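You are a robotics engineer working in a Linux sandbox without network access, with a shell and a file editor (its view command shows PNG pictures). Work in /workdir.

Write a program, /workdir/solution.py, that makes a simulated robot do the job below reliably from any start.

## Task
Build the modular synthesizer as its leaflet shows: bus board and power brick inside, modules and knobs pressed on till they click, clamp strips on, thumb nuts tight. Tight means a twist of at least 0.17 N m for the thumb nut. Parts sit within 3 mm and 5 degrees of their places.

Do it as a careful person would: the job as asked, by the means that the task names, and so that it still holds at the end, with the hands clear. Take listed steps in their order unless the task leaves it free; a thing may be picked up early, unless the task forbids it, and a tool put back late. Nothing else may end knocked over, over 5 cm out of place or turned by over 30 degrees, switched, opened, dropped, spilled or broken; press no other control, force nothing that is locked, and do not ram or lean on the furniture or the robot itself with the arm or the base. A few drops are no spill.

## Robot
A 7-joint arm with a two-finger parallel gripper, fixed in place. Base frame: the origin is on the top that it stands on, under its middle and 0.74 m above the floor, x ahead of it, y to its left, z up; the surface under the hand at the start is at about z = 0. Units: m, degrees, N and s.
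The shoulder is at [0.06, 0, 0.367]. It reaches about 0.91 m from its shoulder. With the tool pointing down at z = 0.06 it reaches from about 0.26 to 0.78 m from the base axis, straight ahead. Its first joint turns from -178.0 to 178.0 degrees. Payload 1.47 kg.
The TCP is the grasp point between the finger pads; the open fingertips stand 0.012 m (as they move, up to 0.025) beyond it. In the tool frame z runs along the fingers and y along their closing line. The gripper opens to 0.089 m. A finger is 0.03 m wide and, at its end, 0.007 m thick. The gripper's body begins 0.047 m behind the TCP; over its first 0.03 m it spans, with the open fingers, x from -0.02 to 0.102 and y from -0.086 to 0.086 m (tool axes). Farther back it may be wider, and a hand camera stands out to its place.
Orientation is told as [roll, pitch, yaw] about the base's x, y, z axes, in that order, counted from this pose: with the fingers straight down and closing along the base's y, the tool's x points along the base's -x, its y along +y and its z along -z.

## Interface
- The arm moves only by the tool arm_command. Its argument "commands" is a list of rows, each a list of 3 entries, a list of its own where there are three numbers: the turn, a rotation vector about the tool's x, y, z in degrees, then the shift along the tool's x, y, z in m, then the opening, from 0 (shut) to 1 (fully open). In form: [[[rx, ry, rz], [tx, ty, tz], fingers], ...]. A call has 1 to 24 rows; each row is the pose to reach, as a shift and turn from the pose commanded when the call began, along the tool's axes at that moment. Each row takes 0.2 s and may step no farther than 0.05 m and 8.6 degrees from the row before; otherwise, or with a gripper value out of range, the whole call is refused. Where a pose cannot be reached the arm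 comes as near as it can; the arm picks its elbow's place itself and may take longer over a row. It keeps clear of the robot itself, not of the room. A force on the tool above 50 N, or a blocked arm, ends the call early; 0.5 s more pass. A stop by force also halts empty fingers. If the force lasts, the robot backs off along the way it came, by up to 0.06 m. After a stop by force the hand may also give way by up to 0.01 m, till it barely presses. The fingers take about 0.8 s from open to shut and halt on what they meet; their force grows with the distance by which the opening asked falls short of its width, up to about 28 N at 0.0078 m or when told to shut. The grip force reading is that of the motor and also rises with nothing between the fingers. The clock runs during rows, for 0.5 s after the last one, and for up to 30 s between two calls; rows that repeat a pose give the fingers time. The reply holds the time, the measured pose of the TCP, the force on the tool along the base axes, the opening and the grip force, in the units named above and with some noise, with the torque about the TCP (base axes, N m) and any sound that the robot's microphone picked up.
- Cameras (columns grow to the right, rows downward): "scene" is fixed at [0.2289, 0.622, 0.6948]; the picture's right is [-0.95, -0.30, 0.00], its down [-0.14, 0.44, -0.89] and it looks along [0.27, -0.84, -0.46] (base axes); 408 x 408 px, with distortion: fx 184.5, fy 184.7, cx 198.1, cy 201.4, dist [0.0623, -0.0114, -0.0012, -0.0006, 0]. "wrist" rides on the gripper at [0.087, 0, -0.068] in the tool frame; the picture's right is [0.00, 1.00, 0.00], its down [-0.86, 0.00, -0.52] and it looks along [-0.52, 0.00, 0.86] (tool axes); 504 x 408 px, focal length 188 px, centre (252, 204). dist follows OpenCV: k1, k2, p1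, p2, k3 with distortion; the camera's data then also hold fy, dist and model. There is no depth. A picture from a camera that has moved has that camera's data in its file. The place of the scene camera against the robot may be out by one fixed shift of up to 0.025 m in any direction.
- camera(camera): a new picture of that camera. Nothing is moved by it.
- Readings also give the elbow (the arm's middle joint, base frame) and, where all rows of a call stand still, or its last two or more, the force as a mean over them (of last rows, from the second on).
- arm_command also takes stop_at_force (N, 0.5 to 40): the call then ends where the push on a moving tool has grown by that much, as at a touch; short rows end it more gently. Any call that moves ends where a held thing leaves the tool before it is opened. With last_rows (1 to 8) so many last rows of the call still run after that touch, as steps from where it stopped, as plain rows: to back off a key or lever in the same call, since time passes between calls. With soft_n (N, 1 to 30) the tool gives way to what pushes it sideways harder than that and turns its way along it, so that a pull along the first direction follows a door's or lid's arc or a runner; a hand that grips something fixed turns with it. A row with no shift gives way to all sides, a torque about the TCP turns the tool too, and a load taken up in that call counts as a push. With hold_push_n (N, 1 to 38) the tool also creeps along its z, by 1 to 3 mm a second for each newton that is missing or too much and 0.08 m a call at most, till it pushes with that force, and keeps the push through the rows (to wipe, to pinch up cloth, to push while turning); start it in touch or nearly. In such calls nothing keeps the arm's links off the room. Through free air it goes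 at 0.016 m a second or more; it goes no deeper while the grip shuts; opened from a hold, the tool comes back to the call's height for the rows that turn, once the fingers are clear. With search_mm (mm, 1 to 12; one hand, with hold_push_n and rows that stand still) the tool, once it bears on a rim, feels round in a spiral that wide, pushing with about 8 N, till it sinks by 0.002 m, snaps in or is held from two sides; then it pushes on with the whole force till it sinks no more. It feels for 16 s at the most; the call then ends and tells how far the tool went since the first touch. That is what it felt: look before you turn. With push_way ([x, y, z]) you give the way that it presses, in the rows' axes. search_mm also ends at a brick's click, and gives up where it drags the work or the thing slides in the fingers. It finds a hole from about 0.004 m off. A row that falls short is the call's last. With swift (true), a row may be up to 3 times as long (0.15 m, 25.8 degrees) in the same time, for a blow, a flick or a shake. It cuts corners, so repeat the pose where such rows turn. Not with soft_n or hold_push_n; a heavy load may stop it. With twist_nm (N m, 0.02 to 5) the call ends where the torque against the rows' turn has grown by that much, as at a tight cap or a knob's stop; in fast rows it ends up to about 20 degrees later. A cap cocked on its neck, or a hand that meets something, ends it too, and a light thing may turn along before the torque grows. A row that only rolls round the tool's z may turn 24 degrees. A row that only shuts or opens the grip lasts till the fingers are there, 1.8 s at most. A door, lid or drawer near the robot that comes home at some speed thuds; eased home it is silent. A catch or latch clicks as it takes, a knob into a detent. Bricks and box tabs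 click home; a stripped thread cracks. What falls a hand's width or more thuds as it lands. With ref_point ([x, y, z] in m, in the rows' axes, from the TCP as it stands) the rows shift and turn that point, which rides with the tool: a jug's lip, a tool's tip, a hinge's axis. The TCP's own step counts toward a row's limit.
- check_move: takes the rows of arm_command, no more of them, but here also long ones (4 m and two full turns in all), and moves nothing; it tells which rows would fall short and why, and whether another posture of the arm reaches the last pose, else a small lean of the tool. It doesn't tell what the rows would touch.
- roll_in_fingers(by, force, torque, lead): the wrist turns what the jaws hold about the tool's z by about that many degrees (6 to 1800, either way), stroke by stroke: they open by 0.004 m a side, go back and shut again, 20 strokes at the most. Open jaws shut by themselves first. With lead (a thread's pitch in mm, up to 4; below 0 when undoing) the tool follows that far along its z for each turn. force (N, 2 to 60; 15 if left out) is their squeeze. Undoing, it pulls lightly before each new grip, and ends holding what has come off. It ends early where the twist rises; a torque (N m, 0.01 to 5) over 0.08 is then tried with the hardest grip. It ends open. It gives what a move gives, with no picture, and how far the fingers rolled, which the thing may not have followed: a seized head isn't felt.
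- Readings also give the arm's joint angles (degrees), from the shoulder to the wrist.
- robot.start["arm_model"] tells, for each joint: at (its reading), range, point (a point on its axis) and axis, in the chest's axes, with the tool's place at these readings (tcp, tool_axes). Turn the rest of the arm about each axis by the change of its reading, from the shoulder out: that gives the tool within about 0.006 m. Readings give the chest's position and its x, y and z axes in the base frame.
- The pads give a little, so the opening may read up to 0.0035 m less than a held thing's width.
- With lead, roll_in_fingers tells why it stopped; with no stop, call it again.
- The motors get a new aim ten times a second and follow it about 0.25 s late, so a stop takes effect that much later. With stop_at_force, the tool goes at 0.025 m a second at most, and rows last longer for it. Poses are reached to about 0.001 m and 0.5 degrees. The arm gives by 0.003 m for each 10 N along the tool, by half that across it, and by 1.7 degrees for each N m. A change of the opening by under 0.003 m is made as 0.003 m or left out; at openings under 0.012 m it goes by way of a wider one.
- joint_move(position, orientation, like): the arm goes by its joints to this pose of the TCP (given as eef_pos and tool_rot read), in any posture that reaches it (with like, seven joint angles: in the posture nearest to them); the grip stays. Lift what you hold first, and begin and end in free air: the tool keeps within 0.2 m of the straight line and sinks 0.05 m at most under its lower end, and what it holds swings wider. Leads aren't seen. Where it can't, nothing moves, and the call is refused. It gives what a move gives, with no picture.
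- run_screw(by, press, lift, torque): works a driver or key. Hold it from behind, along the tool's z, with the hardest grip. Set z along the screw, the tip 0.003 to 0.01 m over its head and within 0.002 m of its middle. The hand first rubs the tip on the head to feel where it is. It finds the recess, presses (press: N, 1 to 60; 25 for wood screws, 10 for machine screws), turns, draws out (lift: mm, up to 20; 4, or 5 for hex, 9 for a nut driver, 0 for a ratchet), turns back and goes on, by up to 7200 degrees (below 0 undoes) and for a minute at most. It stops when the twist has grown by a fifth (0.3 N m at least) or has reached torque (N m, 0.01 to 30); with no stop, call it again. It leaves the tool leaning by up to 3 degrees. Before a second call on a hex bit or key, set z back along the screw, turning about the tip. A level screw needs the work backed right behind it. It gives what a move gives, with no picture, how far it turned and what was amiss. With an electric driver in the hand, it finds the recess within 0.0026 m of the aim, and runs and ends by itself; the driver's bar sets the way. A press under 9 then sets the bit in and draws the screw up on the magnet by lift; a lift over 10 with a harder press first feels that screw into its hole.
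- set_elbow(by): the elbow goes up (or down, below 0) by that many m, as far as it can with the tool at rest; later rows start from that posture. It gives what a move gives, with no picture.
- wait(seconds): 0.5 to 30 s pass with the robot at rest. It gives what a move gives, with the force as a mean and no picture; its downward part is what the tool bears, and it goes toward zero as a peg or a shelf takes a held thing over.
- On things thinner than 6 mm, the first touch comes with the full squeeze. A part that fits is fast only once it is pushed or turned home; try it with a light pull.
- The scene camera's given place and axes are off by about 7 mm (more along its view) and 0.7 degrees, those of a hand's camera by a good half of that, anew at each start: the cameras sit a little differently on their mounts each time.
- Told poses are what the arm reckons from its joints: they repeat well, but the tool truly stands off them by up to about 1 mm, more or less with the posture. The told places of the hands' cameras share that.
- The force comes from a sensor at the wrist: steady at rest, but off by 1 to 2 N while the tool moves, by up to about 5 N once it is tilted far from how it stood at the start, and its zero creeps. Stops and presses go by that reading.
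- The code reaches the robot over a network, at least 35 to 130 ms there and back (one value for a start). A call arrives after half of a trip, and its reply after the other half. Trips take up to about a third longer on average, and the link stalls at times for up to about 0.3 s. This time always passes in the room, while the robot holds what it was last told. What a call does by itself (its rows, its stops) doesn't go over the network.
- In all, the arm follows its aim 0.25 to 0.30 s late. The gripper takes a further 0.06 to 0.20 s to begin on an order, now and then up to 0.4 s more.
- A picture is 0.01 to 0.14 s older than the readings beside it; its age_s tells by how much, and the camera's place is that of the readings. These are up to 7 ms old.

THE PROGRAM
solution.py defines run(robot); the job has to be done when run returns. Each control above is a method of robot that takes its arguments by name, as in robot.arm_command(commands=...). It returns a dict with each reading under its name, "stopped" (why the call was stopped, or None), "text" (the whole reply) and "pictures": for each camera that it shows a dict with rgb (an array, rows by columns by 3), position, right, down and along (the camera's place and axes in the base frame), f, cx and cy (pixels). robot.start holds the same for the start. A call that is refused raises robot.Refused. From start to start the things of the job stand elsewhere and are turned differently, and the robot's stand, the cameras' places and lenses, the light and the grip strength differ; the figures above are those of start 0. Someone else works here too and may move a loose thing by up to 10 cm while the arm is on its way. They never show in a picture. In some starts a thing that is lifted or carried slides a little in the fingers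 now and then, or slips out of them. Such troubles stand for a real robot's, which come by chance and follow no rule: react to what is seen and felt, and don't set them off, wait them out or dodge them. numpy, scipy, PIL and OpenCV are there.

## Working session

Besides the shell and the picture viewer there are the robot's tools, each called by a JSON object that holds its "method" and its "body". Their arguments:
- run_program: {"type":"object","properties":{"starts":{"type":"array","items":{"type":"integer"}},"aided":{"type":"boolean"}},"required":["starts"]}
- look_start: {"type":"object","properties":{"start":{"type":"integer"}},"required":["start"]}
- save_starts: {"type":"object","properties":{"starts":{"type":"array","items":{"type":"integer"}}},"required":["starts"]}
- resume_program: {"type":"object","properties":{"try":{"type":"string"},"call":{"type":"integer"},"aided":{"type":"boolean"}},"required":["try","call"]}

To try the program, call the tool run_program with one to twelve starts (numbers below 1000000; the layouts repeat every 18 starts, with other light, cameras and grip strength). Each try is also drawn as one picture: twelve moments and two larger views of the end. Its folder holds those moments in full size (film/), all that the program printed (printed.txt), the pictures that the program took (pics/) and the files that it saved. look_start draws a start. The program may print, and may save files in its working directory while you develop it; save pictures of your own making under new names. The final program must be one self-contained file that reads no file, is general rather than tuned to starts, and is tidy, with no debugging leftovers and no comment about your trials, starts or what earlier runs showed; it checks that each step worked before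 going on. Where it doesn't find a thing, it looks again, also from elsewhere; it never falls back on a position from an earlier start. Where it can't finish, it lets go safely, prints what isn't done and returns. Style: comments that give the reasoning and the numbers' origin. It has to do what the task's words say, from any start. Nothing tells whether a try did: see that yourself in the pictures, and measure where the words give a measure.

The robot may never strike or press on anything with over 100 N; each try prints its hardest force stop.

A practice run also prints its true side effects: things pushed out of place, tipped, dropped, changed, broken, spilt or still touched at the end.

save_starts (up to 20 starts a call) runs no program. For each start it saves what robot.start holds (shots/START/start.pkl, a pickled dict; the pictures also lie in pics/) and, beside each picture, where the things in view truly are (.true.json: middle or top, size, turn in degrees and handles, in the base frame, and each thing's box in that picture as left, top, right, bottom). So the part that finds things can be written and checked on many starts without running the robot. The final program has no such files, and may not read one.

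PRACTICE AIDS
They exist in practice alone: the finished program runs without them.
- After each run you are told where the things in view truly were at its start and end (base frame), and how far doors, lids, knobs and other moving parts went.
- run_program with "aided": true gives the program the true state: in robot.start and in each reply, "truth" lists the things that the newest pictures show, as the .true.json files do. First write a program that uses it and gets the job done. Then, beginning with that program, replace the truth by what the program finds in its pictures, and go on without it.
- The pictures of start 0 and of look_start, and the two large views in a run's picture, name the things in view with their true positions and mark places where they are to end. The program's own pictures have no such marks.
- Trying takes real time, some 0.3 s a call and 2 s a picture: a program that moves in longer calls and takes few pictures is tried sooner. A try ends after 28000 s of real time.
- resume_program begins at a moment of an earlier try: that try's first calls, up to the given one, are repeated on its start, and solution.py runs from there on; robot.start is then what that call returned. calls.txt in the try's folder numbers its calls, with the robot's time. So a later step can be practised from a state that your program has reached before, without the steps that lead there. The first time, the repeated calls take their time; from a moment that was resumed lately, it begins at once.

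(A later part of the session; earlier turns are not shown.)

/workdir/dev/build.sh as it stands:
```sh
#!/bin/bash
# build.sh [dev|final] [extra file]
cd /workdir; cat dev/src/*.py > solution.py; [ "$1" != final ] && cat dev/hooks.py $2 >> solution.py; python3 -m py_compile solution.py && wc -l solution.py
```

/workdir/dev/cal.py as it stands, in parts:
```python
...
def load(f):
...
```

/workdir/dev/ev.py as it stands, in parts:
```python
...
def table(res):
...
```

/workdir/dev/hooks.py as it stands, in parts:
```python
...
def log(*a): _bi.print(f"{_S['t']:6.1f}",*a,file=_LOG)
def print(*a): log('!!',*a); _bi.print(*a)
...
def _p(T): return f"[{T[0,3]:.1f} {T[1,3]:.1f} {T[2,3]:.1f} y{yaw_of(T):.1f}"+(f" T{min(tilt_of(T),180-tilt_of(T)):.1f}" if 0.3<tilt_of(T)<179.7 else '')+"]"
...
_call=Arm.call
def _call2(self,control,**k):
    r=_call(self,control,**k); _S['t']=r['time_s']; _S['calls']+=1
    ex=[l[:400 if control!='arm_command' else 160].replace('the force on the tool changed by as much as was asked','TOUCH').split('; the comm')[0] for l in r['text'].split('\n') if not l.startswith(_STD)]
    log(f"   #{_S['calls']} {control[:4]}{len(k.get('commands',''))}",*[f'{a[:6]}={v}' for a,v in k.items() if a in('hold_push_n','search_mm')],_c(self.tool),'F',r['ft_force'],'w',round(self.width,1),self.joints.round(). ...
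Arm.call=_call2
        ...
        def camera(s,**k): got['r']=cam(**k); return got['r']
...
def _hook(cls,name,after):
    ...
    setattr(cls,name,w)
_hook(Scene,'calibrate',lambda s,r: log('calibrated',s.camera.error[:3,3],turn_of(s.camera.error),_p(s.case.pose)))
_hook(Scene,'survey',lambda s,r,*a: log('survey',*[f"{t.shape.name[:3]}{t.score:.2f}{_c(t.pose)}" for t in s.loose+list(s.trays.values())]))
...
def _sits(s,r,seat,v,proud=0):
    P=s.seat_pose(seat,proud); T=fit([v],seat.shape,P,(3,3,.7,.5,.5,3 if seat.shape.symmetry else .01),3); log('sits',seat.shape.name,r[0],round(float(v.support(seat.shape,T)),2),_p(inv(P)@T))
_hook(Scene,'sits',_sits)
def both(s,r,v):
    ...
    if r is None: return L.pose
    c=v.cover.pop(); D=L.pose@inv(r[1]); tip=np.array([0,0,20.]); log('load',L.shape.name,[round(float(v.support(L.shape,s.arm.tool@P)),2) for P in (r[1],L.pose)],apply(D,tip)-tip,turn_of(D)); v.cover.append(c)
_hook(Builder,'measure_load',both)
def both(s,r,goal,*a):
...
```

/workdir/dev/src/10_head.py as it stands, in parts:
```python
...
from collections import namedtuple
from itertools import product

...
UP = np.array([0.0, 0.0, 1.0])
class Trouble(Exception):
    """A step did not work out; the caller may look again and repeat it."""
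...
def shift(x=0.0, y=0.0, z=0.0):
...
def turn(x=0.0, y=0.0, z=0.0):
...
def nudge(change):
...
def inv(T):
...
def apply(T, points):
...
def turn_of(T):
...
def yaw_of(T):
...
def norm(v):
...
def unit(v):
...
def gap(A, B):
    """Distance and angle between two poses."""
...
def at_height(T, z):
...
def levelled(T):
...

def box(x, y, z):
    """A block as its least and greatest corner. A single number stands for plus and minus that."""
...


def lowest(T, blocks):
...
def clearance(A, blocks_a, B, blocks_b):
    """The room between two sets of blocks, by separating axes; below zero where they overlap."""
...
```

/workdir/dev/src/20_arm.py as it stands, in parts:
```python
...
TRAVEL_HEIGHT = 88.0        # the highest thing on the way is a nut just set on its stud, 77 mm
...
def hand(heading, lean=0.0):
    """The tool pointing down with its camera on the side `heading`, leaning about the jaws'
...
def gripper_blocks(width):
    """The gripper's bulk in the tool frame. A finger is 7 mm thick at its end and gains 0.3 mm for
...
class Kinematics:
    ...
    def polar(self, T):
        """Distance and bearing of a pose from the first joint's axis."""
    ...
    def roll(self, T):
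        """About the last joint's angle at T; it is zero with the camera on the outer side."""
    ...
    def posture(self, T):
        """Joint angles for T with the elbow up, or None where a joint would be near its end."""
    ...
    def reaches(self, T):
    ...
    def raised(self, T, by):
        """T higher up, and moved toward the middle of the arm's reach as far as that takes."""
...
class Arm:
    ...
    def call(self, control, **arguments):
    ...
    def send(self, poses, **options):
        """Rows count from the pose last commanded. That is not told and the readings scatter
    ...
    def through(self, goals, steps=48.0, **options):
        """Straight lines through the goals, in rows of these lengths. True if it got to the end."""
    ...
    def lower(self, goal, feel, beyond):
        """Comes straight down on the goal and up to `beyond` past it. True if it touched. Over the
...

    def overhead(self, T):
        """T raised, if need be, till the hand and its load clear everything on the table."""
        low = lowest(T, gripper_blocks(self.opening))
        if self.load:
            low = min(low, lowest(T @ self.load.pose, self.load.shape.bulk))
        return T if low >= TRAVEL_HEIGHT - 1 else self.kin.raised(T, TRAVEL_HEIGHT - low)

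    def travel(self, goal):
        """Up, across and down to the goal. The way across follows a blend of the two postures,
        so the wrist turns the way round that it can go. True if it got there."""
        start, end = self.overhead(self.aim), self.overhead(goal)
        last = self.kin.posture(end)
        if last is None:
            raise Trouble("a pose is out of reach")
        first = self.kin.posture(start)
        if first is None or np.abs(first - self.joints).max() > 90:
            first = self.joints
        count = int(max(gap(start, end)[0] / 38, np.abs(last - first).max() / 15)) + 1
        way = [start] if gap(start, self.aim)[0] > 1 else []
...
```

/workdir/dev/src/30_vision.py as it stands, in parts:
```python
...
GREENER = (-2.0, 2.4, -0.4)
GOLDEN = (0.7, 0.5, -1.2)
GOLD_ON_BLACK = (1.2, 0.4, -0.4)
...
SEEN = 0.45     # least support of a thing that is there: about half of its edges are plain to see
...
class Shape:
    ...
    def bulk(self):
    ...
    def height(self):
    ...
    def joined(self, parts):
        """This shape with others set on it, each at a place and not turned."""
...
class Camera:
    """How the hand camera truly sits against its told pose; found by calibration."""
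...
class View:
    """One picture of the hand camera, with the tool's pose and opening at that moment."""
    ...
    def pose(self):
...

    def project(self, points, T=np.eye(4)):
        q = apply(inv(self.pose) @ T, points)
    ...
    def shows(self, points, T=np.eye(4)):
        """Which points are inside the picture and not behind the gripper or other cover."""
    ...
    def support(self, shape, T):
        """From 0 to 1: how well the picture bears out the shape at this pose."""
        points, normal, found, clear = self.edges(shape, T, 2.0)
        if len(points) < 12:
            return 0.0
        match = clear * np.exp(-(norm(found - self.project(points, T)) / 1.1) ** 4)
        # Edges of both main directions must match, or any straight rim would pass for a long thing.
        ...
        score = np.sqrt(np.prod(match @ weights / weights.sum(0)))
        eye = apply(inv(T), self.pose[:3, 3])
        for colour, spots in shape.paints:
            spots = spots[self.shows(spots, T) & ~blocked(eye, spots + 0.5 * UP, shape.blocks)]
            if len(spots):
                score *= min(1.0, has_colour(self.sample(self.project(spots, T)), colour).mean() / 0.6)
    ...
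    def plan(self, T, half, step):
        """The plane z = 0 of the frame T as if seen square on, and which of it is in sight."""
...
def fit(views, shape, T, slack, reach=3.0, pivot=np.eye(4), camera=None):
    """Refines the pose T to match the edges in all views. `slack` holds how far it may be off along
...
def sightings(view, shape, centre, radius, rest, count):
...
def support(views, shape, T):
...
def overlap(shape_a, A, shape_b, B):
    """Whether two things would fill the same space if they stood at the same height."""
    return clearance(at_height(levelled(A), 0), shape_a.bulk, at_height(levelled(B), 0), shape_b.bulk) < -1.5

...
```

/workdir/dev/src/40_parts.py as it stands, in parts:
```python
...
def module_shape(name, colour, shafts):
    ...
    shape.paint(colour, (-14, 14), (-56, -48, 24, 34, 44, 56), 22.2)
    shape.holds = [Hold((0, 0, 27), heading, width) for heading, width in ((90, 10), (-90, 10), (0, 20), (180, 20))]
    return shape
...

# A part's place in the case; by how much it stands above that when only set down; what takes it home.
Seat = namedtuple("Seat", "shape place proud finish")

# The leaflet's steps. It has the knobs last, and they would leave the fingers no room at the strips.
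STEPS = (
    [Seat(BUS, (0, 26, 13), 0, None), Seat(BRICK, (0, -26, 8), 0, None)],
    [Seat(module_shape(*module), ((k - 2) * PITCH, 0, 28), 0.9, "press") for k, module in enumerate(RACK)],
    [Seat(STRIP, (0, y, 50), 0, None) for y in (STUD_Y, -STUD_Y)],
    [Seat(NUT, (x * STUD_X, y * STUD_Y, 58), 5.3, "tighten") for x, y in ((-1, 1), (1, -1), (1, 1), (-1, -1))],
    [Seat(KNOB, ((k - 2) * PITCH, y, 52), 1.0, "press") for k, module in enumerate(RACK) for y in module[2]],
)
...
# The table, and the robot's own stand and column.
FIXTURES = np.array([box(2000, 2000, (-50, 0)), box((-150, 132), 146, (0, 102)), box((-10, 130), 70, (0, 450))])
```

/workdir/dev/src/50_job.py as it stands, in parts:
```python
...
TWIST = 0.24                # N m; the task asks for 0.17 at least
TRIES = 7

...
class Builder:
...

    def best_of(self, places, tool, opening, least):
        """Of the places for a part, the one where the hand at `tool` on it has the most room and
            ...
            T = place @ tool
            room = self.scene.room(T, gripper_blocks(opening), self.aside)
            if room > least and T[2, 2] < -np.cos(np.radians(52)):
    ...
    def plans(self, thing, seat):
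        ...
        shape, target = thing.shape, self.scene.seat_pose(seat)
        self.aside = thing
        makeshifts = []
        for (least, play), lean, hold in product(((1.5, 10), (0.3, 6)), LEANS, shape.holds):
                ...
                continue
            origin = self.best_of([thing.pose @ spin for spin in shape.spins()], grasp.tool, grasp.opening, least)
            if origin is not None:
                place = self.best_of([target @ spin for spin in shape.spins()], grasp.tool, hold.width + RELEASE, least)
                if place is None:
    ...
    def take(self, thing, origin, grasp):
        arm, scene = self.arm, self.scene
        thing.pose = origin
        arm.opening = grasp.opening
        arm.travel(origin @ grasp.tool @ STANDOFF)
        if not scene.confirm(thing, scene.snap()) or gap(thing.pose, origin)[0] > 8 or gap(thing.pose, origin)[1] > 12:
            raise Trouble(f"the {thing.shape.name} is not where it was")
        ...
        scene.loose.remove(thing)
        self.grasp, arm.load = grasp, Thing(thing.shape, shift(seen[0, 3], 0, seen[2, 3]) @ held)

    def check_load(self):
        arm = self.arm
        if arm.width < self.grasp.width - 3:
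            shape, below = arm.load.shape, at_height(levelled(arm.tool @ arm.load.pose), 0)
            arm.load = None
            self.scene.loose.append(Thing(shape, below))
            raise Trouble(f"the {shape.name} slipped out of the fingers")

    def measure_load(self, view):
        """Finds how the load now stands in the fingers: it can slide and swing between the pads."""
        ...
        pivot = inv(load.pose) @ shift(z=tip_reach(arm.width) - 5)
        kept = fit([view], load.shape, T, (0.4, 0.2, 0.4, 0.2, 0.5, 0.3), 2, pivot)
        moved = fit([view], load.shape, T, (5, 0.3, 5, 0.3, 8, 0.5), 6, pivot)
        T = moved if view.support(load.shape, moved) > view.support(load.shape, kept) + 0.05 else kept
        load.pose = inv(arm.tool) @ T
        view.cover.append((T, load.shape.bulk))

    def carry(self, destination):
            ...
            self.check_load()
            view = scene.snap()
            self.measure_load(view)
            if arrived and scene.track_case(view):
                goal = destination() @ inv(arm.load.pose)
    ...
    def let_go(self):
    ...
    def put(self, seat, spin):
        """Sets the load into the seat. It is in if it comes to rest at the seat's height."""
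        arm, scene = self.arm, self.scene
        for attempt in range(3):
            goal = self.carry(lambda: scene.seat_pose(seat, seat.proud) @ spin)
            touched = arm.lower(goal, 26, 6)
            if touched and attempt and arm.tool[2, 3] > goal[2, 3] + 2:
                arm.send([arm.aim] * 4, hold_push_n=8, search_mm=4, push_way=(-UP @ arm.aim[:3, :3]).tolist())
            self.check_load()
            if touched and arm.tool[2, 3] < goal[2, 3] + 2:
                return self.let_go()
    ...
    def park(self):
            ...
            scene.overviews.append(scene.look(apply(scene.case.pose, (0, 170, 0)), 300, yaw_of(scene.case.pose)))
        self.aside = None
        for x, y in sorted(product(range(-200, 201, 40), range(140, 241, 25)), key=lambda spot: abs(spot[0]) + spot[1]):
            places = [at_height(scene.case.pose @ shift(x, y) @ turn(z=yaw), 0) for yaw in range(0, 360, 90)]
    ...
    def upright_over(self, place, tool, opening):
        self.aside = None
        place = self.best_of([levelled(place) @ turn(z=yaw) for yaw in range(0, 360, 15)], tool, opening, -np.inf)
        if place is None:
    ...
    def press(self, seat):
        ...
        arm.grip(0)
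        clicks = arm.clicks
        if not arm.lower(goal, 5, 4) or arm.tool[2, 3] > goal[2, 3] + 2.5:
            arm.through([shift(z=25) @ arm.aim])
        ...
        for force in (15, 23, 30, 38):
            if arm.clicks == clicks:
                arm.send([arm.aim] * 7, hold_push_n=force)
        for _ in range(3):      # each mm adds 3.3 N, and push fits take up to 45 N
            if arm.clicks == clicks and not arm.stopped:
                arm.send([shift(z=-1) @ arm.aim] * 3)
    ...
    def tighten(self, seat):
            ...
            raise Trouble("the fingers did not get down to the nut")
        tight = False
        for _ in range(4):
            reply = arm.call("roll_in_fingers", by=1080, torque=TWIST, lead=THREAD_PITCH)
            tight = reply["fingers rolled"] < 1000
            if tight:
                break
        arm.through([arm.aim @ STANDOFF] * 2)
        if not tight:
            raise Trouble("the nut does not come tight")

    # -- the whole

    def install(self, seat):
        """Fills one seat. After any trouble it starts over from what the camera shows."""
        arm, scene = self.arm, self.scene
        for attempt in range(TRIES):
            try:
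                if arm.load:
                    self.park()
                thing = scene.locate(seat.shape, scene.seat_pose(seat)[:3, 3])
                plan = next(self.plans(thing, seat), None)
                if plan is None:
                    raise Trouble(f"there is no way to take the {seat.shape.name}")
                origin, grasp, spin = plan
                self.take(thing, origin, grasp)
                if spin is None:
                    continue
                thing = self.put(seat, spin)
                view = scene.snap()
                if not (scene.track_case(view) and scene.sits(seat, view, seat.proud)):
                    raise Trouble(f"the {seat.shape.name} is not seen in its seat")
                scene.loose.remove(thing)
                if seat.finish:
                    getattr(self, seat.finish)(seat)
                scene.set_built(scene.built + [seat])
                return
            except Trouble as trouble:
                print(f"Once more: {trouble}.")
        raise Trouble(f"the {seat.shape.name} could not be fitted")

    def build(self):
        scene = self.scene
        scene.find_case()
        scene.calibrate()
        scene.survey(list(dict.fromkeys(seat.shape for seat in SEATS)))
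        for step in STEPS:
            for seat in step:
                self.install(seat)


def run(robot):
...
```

View /workdir/v/a.png

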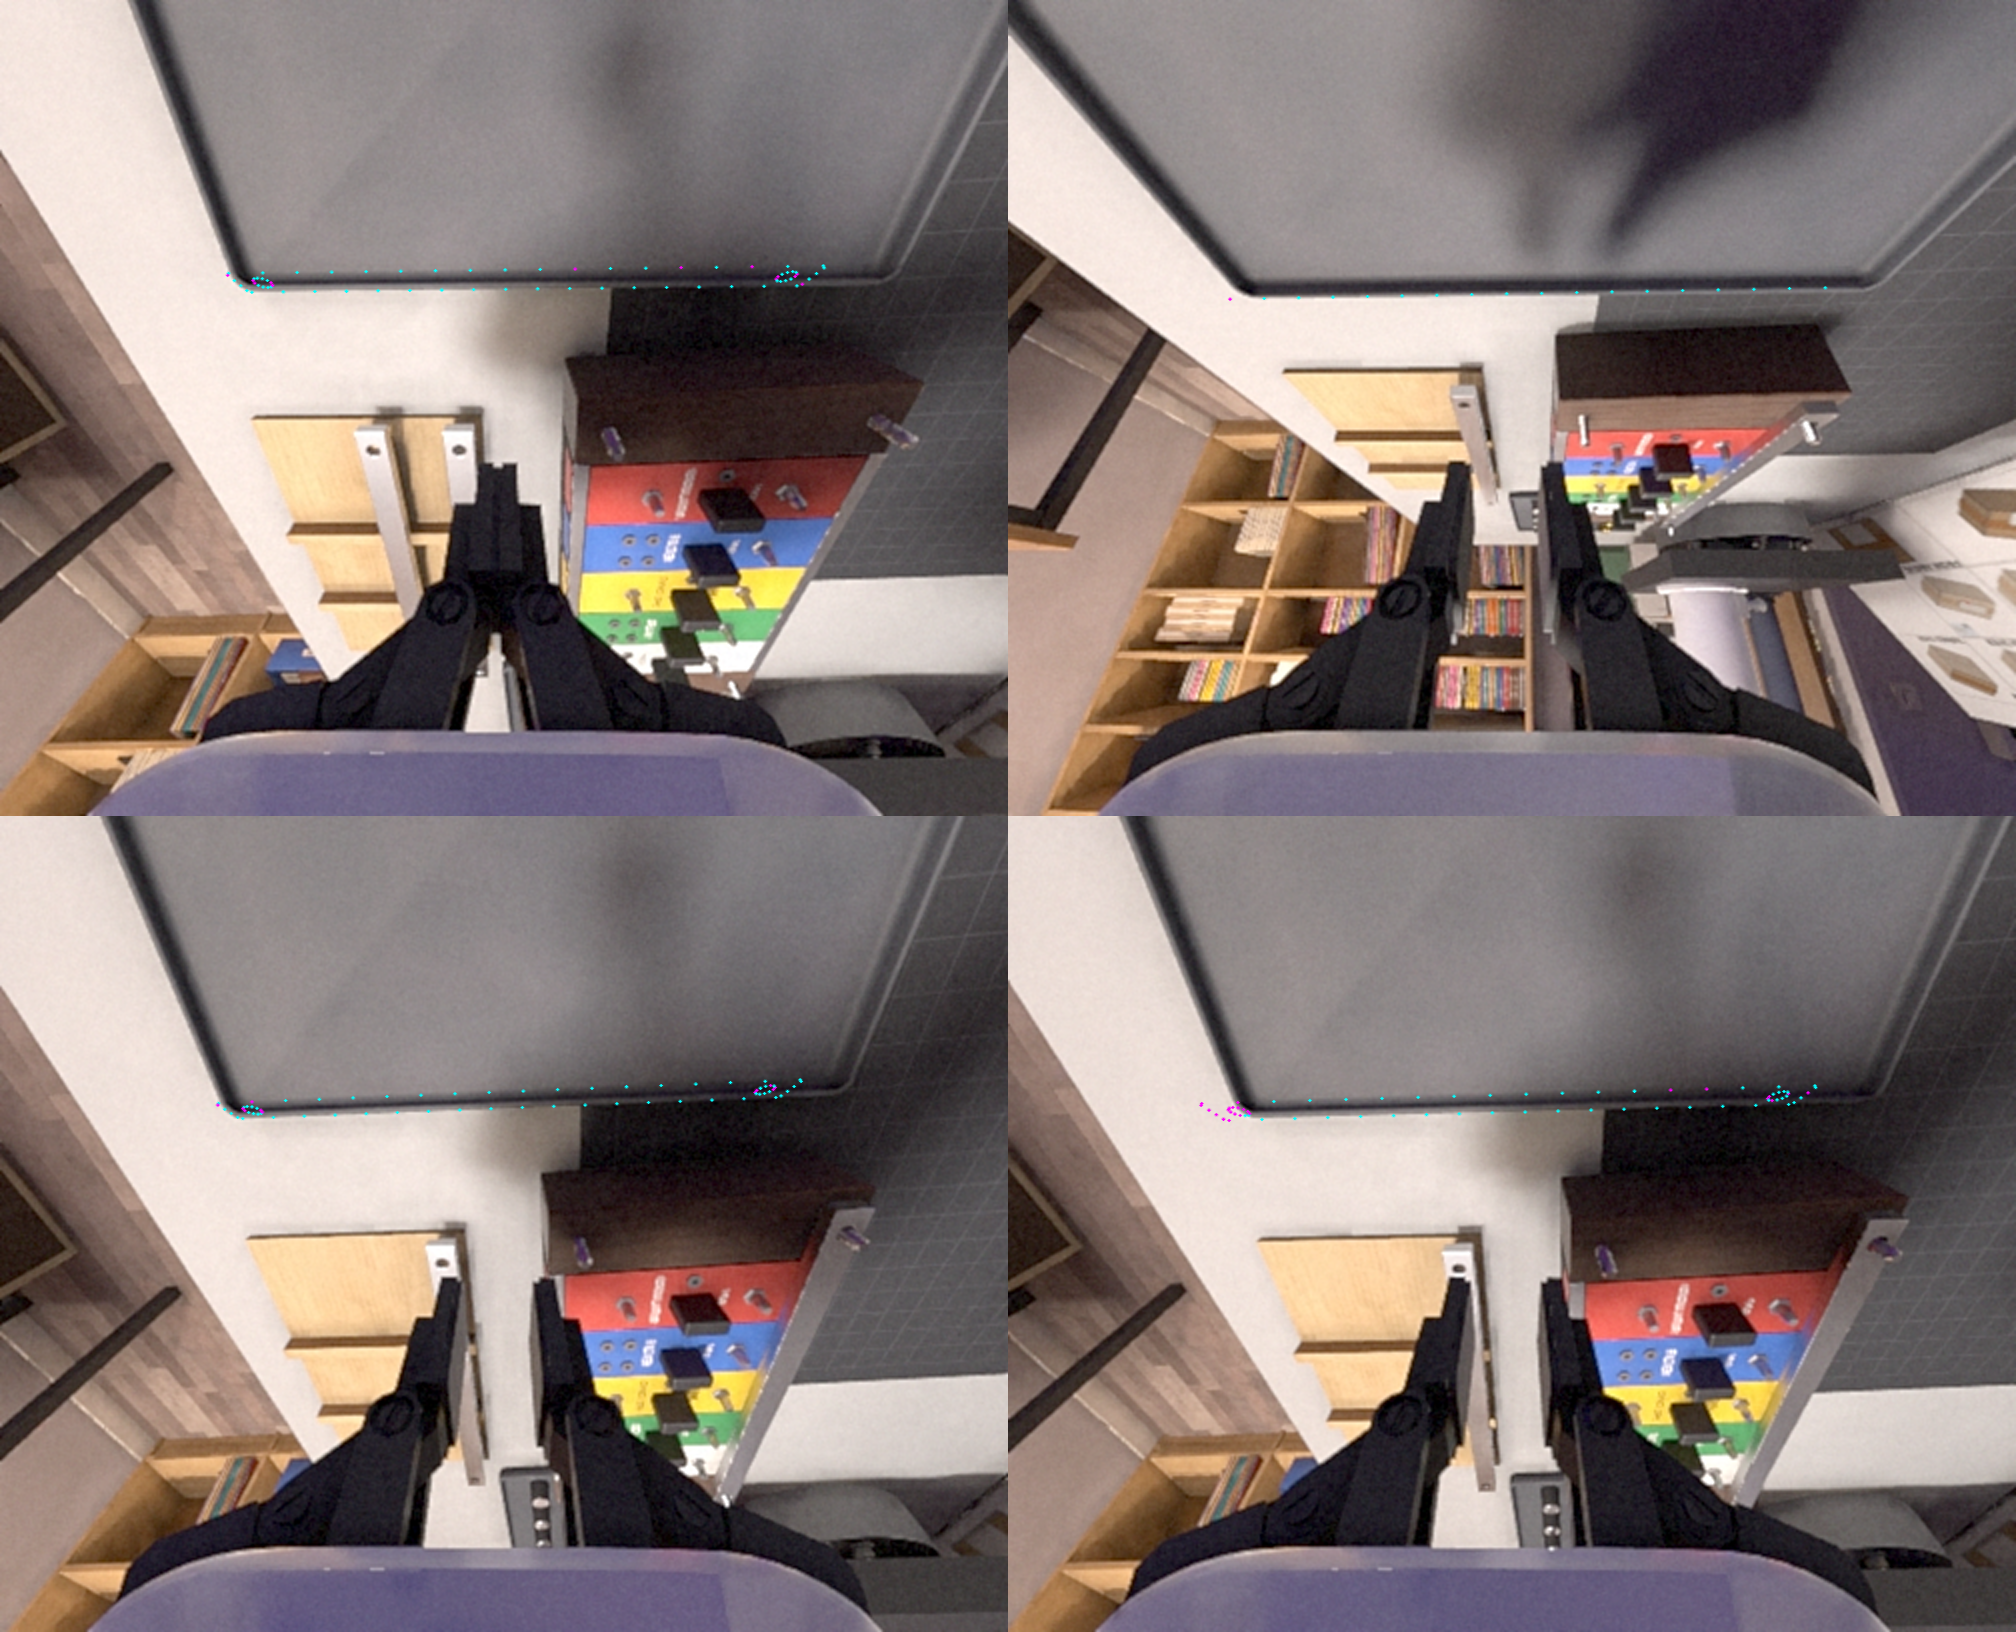

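```bash
cd /workdir; python3 - <<'EOF'
def sub(p,*pairs):
    s=open(p).read()
    for a,b in zip(pairs[::2],pairs[1::2]):
        assert s.count(a)==1,(p,a,s.count(a)); s=s.replace(a,b)
    open(p,'w').write(s)
sub('dev/src/30_vision.py',
'GOLDEN = (0.7, 0.5, -1.2)','GOLDEN = (1.05, 0.75, -1.8)',
'''        if len(points) < 12:
            return 0.0
''','''        eye = apply(inv(T), self.pose[:3, 3])
        if len(points) < 12 or unit(eye)[2] < 0.4:      # seen edge on, a thing is little more than a line
            return 0.0
''',
'''        eye = apply(inv(T), self.pose[:3, 3])
        for colour, spots in shape.paints:
            spots = spots[self.shows''','''        for colour, spots in shape.paints:
            spots = spots[self.shows''',
'''    return clearance(at_height(levelled(A), 0), shape_a.bulk, at_height(levelled(B), 0), shape_b.bulk) < -1.5''',
'''    return clearance(grounded(A), shape_a.bulk, grounded(B), shape_b.bulk) < -1.5''')
sub('dev/src/10_head.py',
'from itertools import product','from itertools import islice, product',
'''def box(x, y, z):''','''def grounded(T):
    return at_height(levelled(T), 0)


def box(x, y, z):''')
sub('dev/src/20_arm.py',
'''    def overhead(self, T):
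        """T raised, if need be, till the hand and its load clear everything on the table."""
        low = lowest(T, gripper_blocks(self.opening))
        if self.load:
            low = min(low, lowest(T @ self.load.pose, self.load.shape.bulk))
        return T if low >= TRAVEL_HEIGHT - 1 else self.kin.raised(T, TRAVEL_HEIGHT - low)
''','''    def overhead(self, T, height=TRAVEL_HEIGHT):
        """T raised, if need be, till the hand and its load are this high over the table."""
        low = lowest(T, gripper_blocks(self.opening))
        if self.load:
            low = min(low, lowest(T @ self.load.pose, self.load.shape.bulk))
        return T if low >= height - 1 else self.kin.raised(T, height - low)

    def lift_elbow(self, goal):
        """Left to itself the elbow drifts sideways, down toward the bench or into a joint's end.
        If it has, the arm goes over the goal by its joints, on which way it may sink by 50 mm."""
        upright = self.kin.posture(self.aim)
        if upright is None or np.abs(upright - self.joints)[[0, 2]].max() > 35:
            start, end = (self.overhead(T, TRAVEL_HEIGHT + 50) for T in (self.aim, goal))
            self.through([start])
            with suppress(Trouble):
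                self.swing(end)
''',
'''        start, end = self.overhead(self.aim), self.overhead(goal)
        last = self.kin.posture(end)
        if last is None:
            raise Trouble("a pose is out of reach")
        first = self.kin.posture(start)
        if first is None or np.abs(first - self.joints).max() > 90:
            first = self.joints
''','''        if not self.load and gap(self.aim, goal)[0] > 100:
            self.lift_elbow(goal)
        start, end = self.overhead(self.aim), self.overhead(goal)
        first, last = self.kin.posture(start), self.kin.posture(end)
        if last is None:
            raise Trouble("a pose is out of reach")
        first = self.joints if first is None else first
''')
sub('dev/src/10_head.py','from itertools','from contextlib import suppress\nfrom itertools')
sub('dev/src/40_parts.py',
'''# A part's place in the case; by how much it stands above that when only set down; what takes it home.
Seat = namedtuple("Seat", "shape place proud finish")
''','''# A part's place in the case; by how much it stands above that when only set down; how far it slides
# down its pins, fence, ribs, stud or shaft to get there; and what takes it home.
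Seat = namedtuple("Seat", "shape place proud guided finish")
''',
'(0, 26, 13), 0, None), Seat(BRICK, (0, -26, 8), 0, None)]','(0, 26, 13), 0, 9, None), Seat(BRICK, (0, -26, 8), 0, 6, None)]',
'0, 28), 0.9, "press")','0, 28), 0.9, 17, "press")',
'(0, y, 50), 0, None)','(0, y, 50), 0, 18, None)',
'58), 5.3, "tighten")','58), 5.3, 4.7, "tighten")',
'52), 1.0, "press")','52), 1.0, 12, "press")',
'for heading, width in ((90, 10), (-90, 10), (0, 20), (180, 20))','for heading, width in ((90, 10), (-90, 10), (0, 22), (180, 22))',
'''FIXTURES = np.array([box(2000, 2000, (-50, 0)), box((-150, 132), 146, (0, 102)), box((-10, 130), 70, (0, 450))])''',
'''FIXTURES = np.array([box(2000, 2000, (-50, 0)), box((-150, 132), 146, (0, 102)), box((-10, 130), 70, (0, 450))])
# The leaflets stand behind the mat; the hand keeps out of that part of the bench, told in the case's frame.
LEAFLETS = np.array([box(900, (335, 700), (0, 300))])''')
EOF
cat > dev/src/45_scene.py <<'EOF'


# ----------------------------------------------------------------------------------------------
# What is where, and the looking that keeps this up to date
# ----------------------------------------------------------------------------------------------

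# Where loose things are looked for, in the case's frame: beside it and before it, then all round.
NEAR_BY = ((-290, -50), (0, -220), (290, -50))
ALL_ROUND = NEAR_BY + ((-250, 150), (0, 150), (250, 150), (250, -220), (-250, -220), (0, 0))
SURE = 0.7      # a support that chance likenesses seldom reach


class Thing:
    """A shape at a pose, with the view that last showed it there and that view's support."""

    def __init__(self, shape, place, view=None, score=1.0):
        self.shape, self.pose, self.view, self.score = shape, place, view, score
        self.misses = 0     # how often the hand has gone for it in vain

    @property
    def centre(self):
        return apply(self.pose, self.shape.top * UP)


class Scene:
    def __init__(self, arm):
        self.arm = arm
        self.camera = Camera()
        self.mount = None       # the camera in the tool frame
        self.bench = None       # the case's pose as first seen
        self.case = None
        self.built = []         # the seats that are filled
        self.loose = []
        self.trays = {}
        self.overviews = []

    def seat_pose(self, seat, proud=0.0):
        return self.case.pose @ shift(*seat.place) @ shift(z=proud)

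    def set_built(self, seats):
        self.built = seats
        self.case.shape = CASE.joined([(seat.shape, np.array(seat.place, float)) for seat in seats])

    def room(self, T, blocks, things=None):
        """The room between blocks at the pose T and everything known, or only some loose things."""
        near = [thing for thing in [self.case, *self.trays.values(), *(self.loose if things is None else things)]
                if norm((thing.pose - T)[:2, 3]) < 1.5 * thing.shape.radius + 200]
        return min([clearance(T, blocks, np.eye(4), FIXTURES), clearance(T, blocks, self.bench, LEAFLETS)]
                   + [clearance(T, blocks, thing.pose, thing.shape.bulk) for thing in near])

    def snap(self):
        arm = self.arm
        view = View(arm.robot.camera(camera="wrist")["pictures"]["wrist"], self.camera, arm.tool, arm.width)
        self.mount = inv(arm.tool) @ view.pose
        return view

    def look(self, target, distance, along=None, unlike=None):
        """Takes a picture of the target from about this distance, if possible with the direction
        `along` across the picture, which is its wider way, and from another side than `unlike`."""
        arm, options = self.arm, []
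        bearing = arm.kin.polar(shift(*target))[1]
        for offset, outward, farther in product(range(-165, 166, 15), range(-45, 46, 15), (1, 1.3)):
            T = turn(z=bearing) @ turn(y=-outward) @ hand(offset)
            # 18 degrees above the camera's axis the target is well clear of the fingers.
            sight = (T @ self.mount)[:3, :3] @ unit(np.array([0, -0.33, 1]))
            T[:3, 3] = target - farther * distance * sight - (T @ self.mount)[:3, 3]
            cost = (abs(outward) / 20 + 8 * (1 + sight[2]) + 5 * farther + abs(offset) / 100
                    + abs(arm.kin.roll(T) - arm.joints[6]) / 200)
            if along is not None:
                cost += 2 * abs(np.cos(np.radians(bearing + offset - along)))
            if unlike:
                cost += 20 * max(0, 0.35 - norm(sight - unit(target - unlike.pose[:3, 3])))
            options.append((cost, T))
        for _, T in sorted(options, key=lambda option: option[0]):
            if self.room(T, gripper_blocks(arm.opening)) > 20 and arm.kin.reaches(T):
                arm.travel(T)
                return self.snap()
        raise Trouble("there is no place to look from")

    # -- the case

    def find_case(self):
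        """Pans over the bench from 330 mm up, which is above the standing leaflets."""
        for bearing in (-40, -5, -75, 30, 65):
            self.arm.swing(turn(z=bearing) @ shift(400, 0, 330) @ hand(0, 20))
            for T, _ in detect(self.snap(), CASE, apply(turn(z=bearing), (450, 0, 0)), 280, 3)[:1]:
                with suppress(Trouble):
                    self.bench = self.calibrate(grounded(T))
                    self.case = Thing(CASE, self.bench)
                    return
                self.arm.travel(self.arm.overhead(self.arm.aim, 300))
        raise Trouble("the case is not to be seen")

    def calibrate(self, case):
        """The camera sits up to 10 mm off its told place. With the wrist turned five ways over
        the case, only the right correction lets all pictures show the case at one place."""
        arm = self.arm
        bearing = arm.kin.polar(case)[1]
        corners = np.array(list(product((-100, 100), (-70, 70), (50,))))
        views, seen = [], []
        self.camera.error = np.eye(4)
        for out, z, offset, lean in ((0, 170, -110, 0), (-40, 140, -20, 20), (50, 120, 0, 0), (0, 170, 70, 0),
                                     (0, 120, 150, 0)):
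            arm.travel(shift(*case[:2, 3], z) @ turn(z=bearing) @ shift(out) @ hand(offset, lean))
            view = self.snap()
            for T in sightings(view, CASE, case[:3, 3], 40, np.eye(4), 1):
                T = min((T, T @ turn(z=180)), key=lambda way: gap(way, case)[1])
                T = fit([view], CASE, T, (10, 10, 10, 1, 1, 3), 5)
                views.append(view)
                seen.append(apply(inv(view.pose) @ T, corners))
        if len(views) < 4:
            raise Trouble("the case is not where it was")

        def misses(x):
            told = [apply(inv(view.told @ nudge(x[6:])) @ case @ nudge(x[:6]), corners) for view in views]
            return np.r_[np.ravel(told) - np.ravel(seen), 10 * x[2:5]]      # the case stands on the table

        x = least_squares(misses, np.zeros(12), loss="soft_l1").x
        self.camera.error = nudge(x[6:])
        case = settle(views, CASE, case @ nudge(x[:6]))[0]
        for reach in (4, 2):
            case = fit(views, CASE, grounded(case), (9, 9, 0.05, 0.05, 0.05, 3), reach, camera=self.camera)
        if support(views, CASE, case) < 0.6:
            raise Trouble("the pictures of the case do not agree")
        return case

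    def track_case(self, view):
        """Measures the case in this view, so that it shares the arm's small errors at this posture.
        If it has been moved it is found again, and False is returned."""
        case = self.case
        T = fit([view], case.shape, grounded(case.pose), (5, 5, 1.5, 0.2, 0.2, 2), 4)
        if view.support(case.shape, T) > 0.5:
            case.pose = T
            return True
        for distance in (300, 380):
            view = self.look(case.centre, distance, yaw_of(case.pose))
            for T, _ in detect(view, case.shape, case.centre, distance - 150, 3)[:1]:
                case.pose = grounded(min((T, T @ turn(z=180)), key=lambda way: gap(way, case.pose)[1]))
                return False
        raise Trouble("the case is not to be seen")

    def sits(self, seat, view, proud=0.0):
        """Whether the part is seen in its seat, well within the task's 3 mm and 5 degrees: in this
        view, or else from one of two other sides."""
        shape = seat.shape
        for again in range(3):
            if again:
                view = self.look(self.seat_pose(seat, shape.top)[:3, 3], max(150, 1.4 * shape.radius), unlike=view)
            hidden = [(self.seat_pose(seat, proud), shape.bulk)] * (seat not in self.built)
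            if self.track_case(view.behind(hidden)):
                place = self.seat_pose(seat, proud)
                T = fit([view], shape, place, (3, 3, 0.7, 0.5, 0.5, 3 if shape.symmetry else 0.01), 3)
                distance, angle = gap(T, place)
                if view.support(shape, T) > SEEN and distance < 2.5 and angle < 3:
                    return True
        return False

    # -- the loose things

    def note(self, view, shape, centre, radius, levels=None):
        """Adds the things of this shape that the view shows. Of two in one place the likelier stays."""
        for T, score in detect(view, shape, centre, radius, 9 if not shape.symmetry else 3, levels):
            built = any(seat.shape is shape and gap(T, self.seat_pose(seat))[0] < 15 for seat in self.built)
            sunk = clearance(shift(z=10) @ T, shape.bulk, self.case.pose, self.case.shape.bulk) < -3
            rivals = [thing for thing in self.loose if overlap(shape, T, thing.shape, thing.pose)]
            if not built and not sunk and all(score + 0.1 * (rival.shape is shape) > rival.score for rival in rivals):
                self.loose = [thing for thing in self.loose if thing not in rivals] + [Thing(shape, T, view, score)]

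    def survey(self, shapes, spots):
        """Looks over these spots till there is a sure sighting for every seat of these shapes."""
        def missing(shape):
            sure = [thing for thing in self.loose if thing.shape is shape and thing.score > SURE]
            return sum(seat.shape is shape and seat not in self.built for seat in SEATS) > len(sure)

        for x, y in spots:
            wanted = [shape for shape in shapes if missing(shape)]
            if not wanted:
                break
            centre = apply(self.bench, (x, y, 10))
            view = self.look(centre, 300, yaw_of(self.bench) + (90 if abs(x) > 280 else 0))
            self.overviews.append(view)
            for shape in wanted:
                self.note(view, shape, centre, 180, None if x or y else (9.0, 50.0))
            for shape in TRAYS:
                for T, score in detect(view, shape, centre, 100, 1):
                    if score > (self.trays[shape].score if shape in self.trays else SURE):
                        self.trays[shape] = Thing(shape, grounded(T), view, score)
        # Weak sightings are kept only where nothing better was found.
        self.loose = [thing for thing in self.loose if thing.score > SURE or missing(thing.shape)]

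    def confirm(self, thing, view):
        """Whether this view and the one before show the thing at one place, which then is its pose."""
        if thing.view is None:
            return False
        # One picture tells the direction of a small thing far better than its distance.
        ray = thing.view.pose[:3, 3] - thing.centre
        best, most = None, 0.0
        for rise in (0, 8, -8, 16, -16, 26):
            T, score = settle([thing.view, view], thing.shape, shift(*rise * ray / ray[2]) @ thing.pose, 5)
            if score > most and self.room(shift(z=3) @ T, thing.shape.bulk, []) > -1.5:
                best, most = T, score
            if most > SURE:
                break
        if most > SEEN:
            thing.pose, thing.view, thing.score = best, view, most
        return most > SEEN

    def locate(self, shape, near):
        """A loose thing of this shape that two pictures have just shown, the nearest of the likely."""
        surveys = 0
        for _ in range(12):
            known = [thing for thing in self.loose if thing.shape is shape]
            if not known:
                if surveys == 2:
                    break
                surveys += 1
                self.survey([shape], ALL_ROUND)
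                continue
            thing = min(known, key=lambda thing: (thing.misses, thing.score < SURE, norm(thing.centre - near)))
            thing.misses += 1
            along = yaw_of(thing.pose) + 90 * (np.abs(shape.bulk[..., 1]).max() == shape.radius)
            fresh = thing.view and norm(thing.view.pose[:3, 3] - thing.centre) < 250
            view = self.look(thing.centre, max(150, 1.4 * shape.radius), along if shape.radius > 30 else None,
                             thing.view if fresh else None)
            if self.confirm(thing, view):
                return thing
            self.loose.remove(thing)
            over_case = norm((self.case.pose - thing.pose)[:2, 3]) < 250
            self.note(view, shape, thing.centre, 140, shape.levels + (28.0, 50.0) * int(over_case))
        raise Trouble(f"no {shape.name} is to be found")

    def is_free(self, T, shape):
        """Whether nothing known lies near a thing at T, and a survey picture shows a bare top there."""
        margin = np.array([[-20, -20, 7], [20, 20, 0]])
        if self.room(T, np.array([shape.bulk.min((0, 1)), shape.bulk.max((0, 1))])[None] + margin) < 1:
            return False
        for view in reversed(self.overviews):
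            image, seen, _ = view.plan(T, shape.bulk[:, 1, :2].max(0) + 15, 3.0)
            if seen.all():
                fine, coarse = (cv2.GaussianBlur(image, (0, 0), sigma) for sigma in (1, 3))
                return (norm(fine - coarse) / (norm(coarse) + 25)).max() < 0.08
        return False
EOF
python3 - <<'EOF'
def sub(p,*pairs):
    s=open(p).read()
    for a,b in zip(pairs[::2],pairs[1::2]):
        assert s.count(a)==1,(p,a,s.count(a)); s=s.replace(a,b)
    open(p,'w').write(s)
sub('/workdir/dev/src/30_vision.py','''    def project(self, points''','''    def behind(self, cover):
        """The same view with more of it hidden."""
        view = copy(self)
        view.cover = self.cover + cover
        return view

    def project(self, points''')
sub('/workdir/dev/src/10_head.py','from itertools','from copy import copy\nfrom itertools')
p='/workdir/dev/src/50_job.py'
sub(p,'TRIES = 7','TRIES = 9',
'def best_of(self, places, tool, opening, least):','def best_of(self, places, tool, opening, least, others=None):',
'gripper_blocks(opening), self.aside)','gripper_blocks(opening), others)',
'''        self.aside = thing
        makeshifts''','''        others = [other for other in self.scene.loose if other is not thing]
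        makeshifts''',
'grasp.tool, grasp.opening, least)','grasp.tool, grasp.opening, least, others)',
'hold.width + RELEASE, least)','hold.width + RELEASE, least, others)',
'''        arm.travel(origin @ grasp.tool @ STANDOFF)
        if not scene''','''        if not arm.travel(origin @ grasp.tool @ STANDOFF):
            raise Trouble(f"the hand did not get over the {thing.shape.name}")
        if not scene''',
'''shift(seen[0, 3], 0, seen[2, 3]) @ held)
''','''shift(seen[0, 3], 0, seen[2, 3]) @ held)
        arm.clicks = 0

    def is_fast(self):
        """Tries the load with a light pull: the arm gives by 3 mm at 10 N, and no part weighs 3 N."""
        arm = self.arm
        arm.through([shift(z=3) @ arm.aim] * 3)
        fast = arm.force[2] < -4.5
        arm.through([shift(z=-3) @ arm.aim])
        return fast
''',
'''        kept = fit([view], load.shape, T, (0.4, 0.2, 0.4, 0.2, 0.5, 0.3), 2, pivot)
        moved = fit([view], load.shape, T, (5, 0.3, 5, 0.3, 8, 0.5), 6, pivot)
        T = moved if view.support(load.shape, moved) > view.support(load.shape, kept) + 0.05 else kept
        load.pose = inv(arm.tool) @ T
        view.cover.append((T, load.shape.bulk))
''','''        options = [(fit([view], load.shape, T, (0.4, 0.2, 0.4, 0.2, 0.5, 0.3), 2, pivot), 0.06)]
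        for sunk in (0, 4, 8):
            for swing, bonus in ((0.7, 0.03), (8, 0)):      # the less a fit assumes, the likelier it is
                options.append((fit([view], load.shape, shift(z=-sunk) @ T, (3, 0.3, 3, 0.3, swing, 0.5), 4, pivot), bonus))
        T = max(options, key=lambda option: view.support(load.shape, option[0]) + option[1])[0]
        load.pose = inv(arm.tool) @ T
        return view.behind([(T, load.shape.bulk)])
''',
'''            view = scene.snap()
            self.measure_load(view)
''','''            view = self.measure_load(scene.snap())
''',
'''        """Sets the load into the seat. It is in if it comes to rest at the seat's height."""''',
'''        """Sets the load into the seat. It is in if it comes to rest more than half way down its guides."""''',
'''        for attempt in range(3):
            goal = self.carry(lambda: scene.seat_pose(seat, seat.proud) @ spin)
            touched = arm.lower(goal, 26, 6)
            if touched and attempt and arm.tool[2, 3] > goal[2, 3] + 2:
''','''        for attempt in range(4):
            goal = self.carry(lambda: scene.seat_pose(seat, seat.proud) @ spin)
            highest = goal[2, 3] + seat.guided / 2
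            touched = arm.lower(goal, seat.guided + 9, 6)
            if touched and attempt > 1 and arm.tool[2, 3] > highest:
''',
'if touched and arm.tool[2, 3] < goal[2, 3] + 2:','if touched and arm.tool[2, 3] < highest:',
'''        self.aside = None
        for x, y''','''        for x, y''',
'''        self.aside = None
        place = self.best_of([levelled''','''        place = self.best_of([levelled''',
'''        arm, scene = self.arm, self.scene
        top = scene''','''        arm, scene = self.arm, self.scene
        if arm.clicks:      # it has gone home already
            return
        top = scene''',
'''        clicks = arm.clicks
        if not arm.lower(goal, 5, 4) or arm.tool[2, 3] > goal[2, 3] + 2.5:''','''        if not arm.lower(goal, 5, 4) or arm.tool[2, 3] > goal[2, 3] + 3:''',
'''            if arm.clicks == clicks:
                arm.send([arm.aim] * 7''','''            if not arm.clicks:
                arm.send([arm.aim] * 7''',
'if arm.clicks == clicks and not arm.stopped:','if not arm.clicks and not arm.stopped:',
'''        if arm.clicks == clicks:
            raise''','''        if not arm.clicks:
            raise''',
'''        tight = False
        for _ in range(4):
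            reply = arm.call("roll_in_fingers", by=1080, torque=TWIST, lead=THREAD_PITCH)
            tight = reply["fingers rolled"] < 1000
            if tight:
                break
        arm.through([arm.aim @ STANDOFF] * 2)
        if not tight:
            raise Trouble("the nut does not come tight")
''','''        # The nut has six turns to go, and a call makes about three.
        tight = any("torque" in str(arm.call("roll_in_fingers", by=1080, torque=TWIST, lead=THREAD_PITCH)["stopped"])
                    for _ in range(4))
        arm.through([arm.aim @ STANDOFF] * 2)
        if not tight:
            raise Trouble("the nut does not come tight")
        if not scene.sits(seat, scene.snap()):
            raise Trouble("the nut is tight but not down on the strip")
''')
s=open(p).read(); s=s[:s.index('    # -- the whole')]+'''    # -- the whole

    def bring(self, seat, choice):
        """Gets a part into the seat, by another plan for each choice. Gives the thing as it was
        left there, or None if it had to be taken in a way that does not suit the seat."""
        arm, scene = self.arm, self.scene
        place = scene.seat_pose(seat)
        thing = scene.locate(seat.shape, place[:3, 3])
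        plans = list(islice(self.plans(thing, seat), choice + 1))
        if not plans:
            raise Trouble(f"there is no way to take the {seat.shape.name}")
        origin, grasp, spin = plans[-1]
        self.take(thing, origin, grasp)
        if seat.finish and gap(thing.pose, place)[0] < seat.proud + 3 and self.is_fast():
            arm.clicks += 1
            return self.let_go()
        return None if spin is None else self.put(seat, spin)

    def install(self, seat):
        """Fills one seat. After any trouble it starts over from what the camera shows."""
        arm, scene = self.arm, self.scene
        for attempt in range(TRIES):
            try:
                if arm.load:
                    self.park()
                thing = self.bring(seat, attempt // 2)
                if thing is None:
                    continue
                if not scene.sits(seat, scene.snap(), seat.proud):
                    raise Trouble(f"the {seat.shape.name} is not seen in its seat")
                scene.loose.remove(thing)
                try:
                    if seat.finish:
                        getattr(self, seat.finish)(seat)
                except Trouble:
                    scene.loose.append(thing)
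                    raise
                scene.set_built(scene.built + [seat])
                return
            except Trouble as trouble:
                print(f"Once more: {trouble}.")
        raise Trouble(f"the {seat.shape.name} could not be fitted")

    def review(self, seats):
        """Looks the case over, and counts as loose again what is no longer in its seat."""
        scene = self.scene
        view = scene.look(scene.case.centre, 190, yaw_of(scene.case.pose))
        for seat in seats:
            if seat in scene.built and not scene.sits(seat, view):
                scene.set_built([other for other in scene.built if other is not seat])
                scene.loose.append(Thing(seat.shape, scene.seat_pose(seat)))

    def build(self):
        scene = self.scene
        scene.find_case()
        scene.survey(list(dict.fromkeys(seat.shape for seat in SEATS)), NEAR_BY)
        for step in STEPS:
            for _ in range(3):
                for seat in step:
                    if seat not in scene.built:
                        self.install(seat)
                self.review(step)
                if all(seat in scene.built for seat in step):
                    break
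            else:
                raise Trouble("a part does not stay in its seat")

    def retire(self):
        """Sets down what is still held and takes the hand clear."""
        arm = self.arm
        if arm.load:
            with suppress(Trouble):
                self.park()
        if arm.load:
            arm.lower(shift(z=-lowest(arm.aim @ arm.load.pose, arm.load.shape.bulk)) @ arm.aim, TRAVEL_HEIGHT, 4)
            self.let_go()
        arm.through([arm.overhead(arm.aim, 2 * TRAVEL_HEIGHT)])


def run(robot):
    builder = Builder(robot)
    for action in (builder.build, builder.retire):
        try:
            action()
        except Trouble as trouble:
            print(f"Stopped: {trouble}.")
    left = [seat.shape.name for seat in SEATS if seat not in builder.scene.built]
    print("Not fitted: " + ", ".join(left) if left else "The synthesizer is built.")
'''
open(p,'w').write(s)
sub('/workdir/dev/hooks.py',
"_hook(Scene,'calibrate',lambda s,r: log('calibrated',s.camera.error[:3,3],turn_of(s.camera.error),_p(s.case.pose)))",
"_hook(Scene,'calibrate',lambda s,r,c: log('calibrated',s.camera.error[:3,3],turn_of(s.camera.error),_p(r[0])))",
"log('sits',seat.shape.name,r[0],round","log('sits' if seat not in s.built else 'review',seat.shape.name,r[0],round",
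"    c=v.cover.pop(); D=","    D=","; v.cover.append(c)\n","\n",
"def _call2(self,control,**k):\n    r=_call(self,control,**k);","def _call2(self,control,**k):\n    try: r=_call(self,control,**k)\n    except Trouble as t: log('REFUSED',str(t)[:200]); raise\n    _S['tr']=r.get('truth');")
EOF
dev/build.sh dev; cat /tmp/p.py | head -60
```

```text
1491 solution.py
exec(open('/workdir/dev/vt.py').read())
# offline planning on the true layouts
for s in (0,2,4,7,8,10,13,14):
    d=pickle.load(open(f'shots/{s}/start.pkl','rb')); B=Builder(type('R',(),dict(start=d))); sc=B.scene; tr=truth(s); C=tr['synthesizer'][0]; sc.case=Thing(CASE,C)
    key={'bus board':'bus','power brick':'power','clamp strip':'clamp'}
    for S in dict.fromkeys(x.shape for x in SEATS):
        if S.symmetry: sc.loose+=[Thing(S,T) for T in tr.get(key.get(S.name,S.name.split()[0]),[])]
    th=[t for t in json.load(open(f'/workdir/shots/{s}/pics/000_scene.true.json'))['things'] if 'bus' in t['name']][0]
    if th['tilt']>15:
        T=sc.loose[0].pose@shift(z=6.5); sc.loose[0].pose=max([T@turn(x=k*th['tilt'])@shift(z=-6.5) for k in(-1,1)],key=lambda X:-(inv(C)@X)[1,2])
    N=min(tr['thumb'],key=lambda T:norm((T-C)[:2,3])); N=shift(*N[:3,3])@turn(z=yaw_of(N))
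    sc.loose+=[Thing(NUT,N@shift(50*k)) for k in range(4)]+[Thing(KNOB,N@shift(50*k,-55)) for k in range(3)]+[Thing(KNOB,N@shift(50*k,-110)) for k in range(4)]
    sc.trays={0:Thing(TRAYS[1],at_height(N@shift(75,-55),0)),1:Thing(TRAYS[0],at_height(tr['red'][0]@shift(-2,72),0))}
    o=[]; t0=time.time()
    for seat in SEATS:
        L=[t for t in sc.loose if t.shape is seat.shape]
        if L:
            t=min(L,key=lambda t:norm(t.centre-sc.seat_pose(seat)[:3,3])); p=next(B.plans(t,seat),None); sc.loose.remove(t)
            if p is None: o.append(seat.shape.name[:3]+':NONE')
            else:
                o.append(f"{seat.shape.name[:3]}:{180-tilt_of(p[1].tool):.0f}/w{p[1].width}+{p[1].opening-p[1].width}/j{B.arm.kin.roll(p[0]@p[1].tool):.0f}"+(':PARK' if p[2] is None else f">{B.arm.kin.roll(sc.seat_pose(seat)@p[2]@p[1].tool):.0f}"))
        sc.set_built(sc.built+[seat])
    print(s,round(time.time()-t0),' '.join(o))
```

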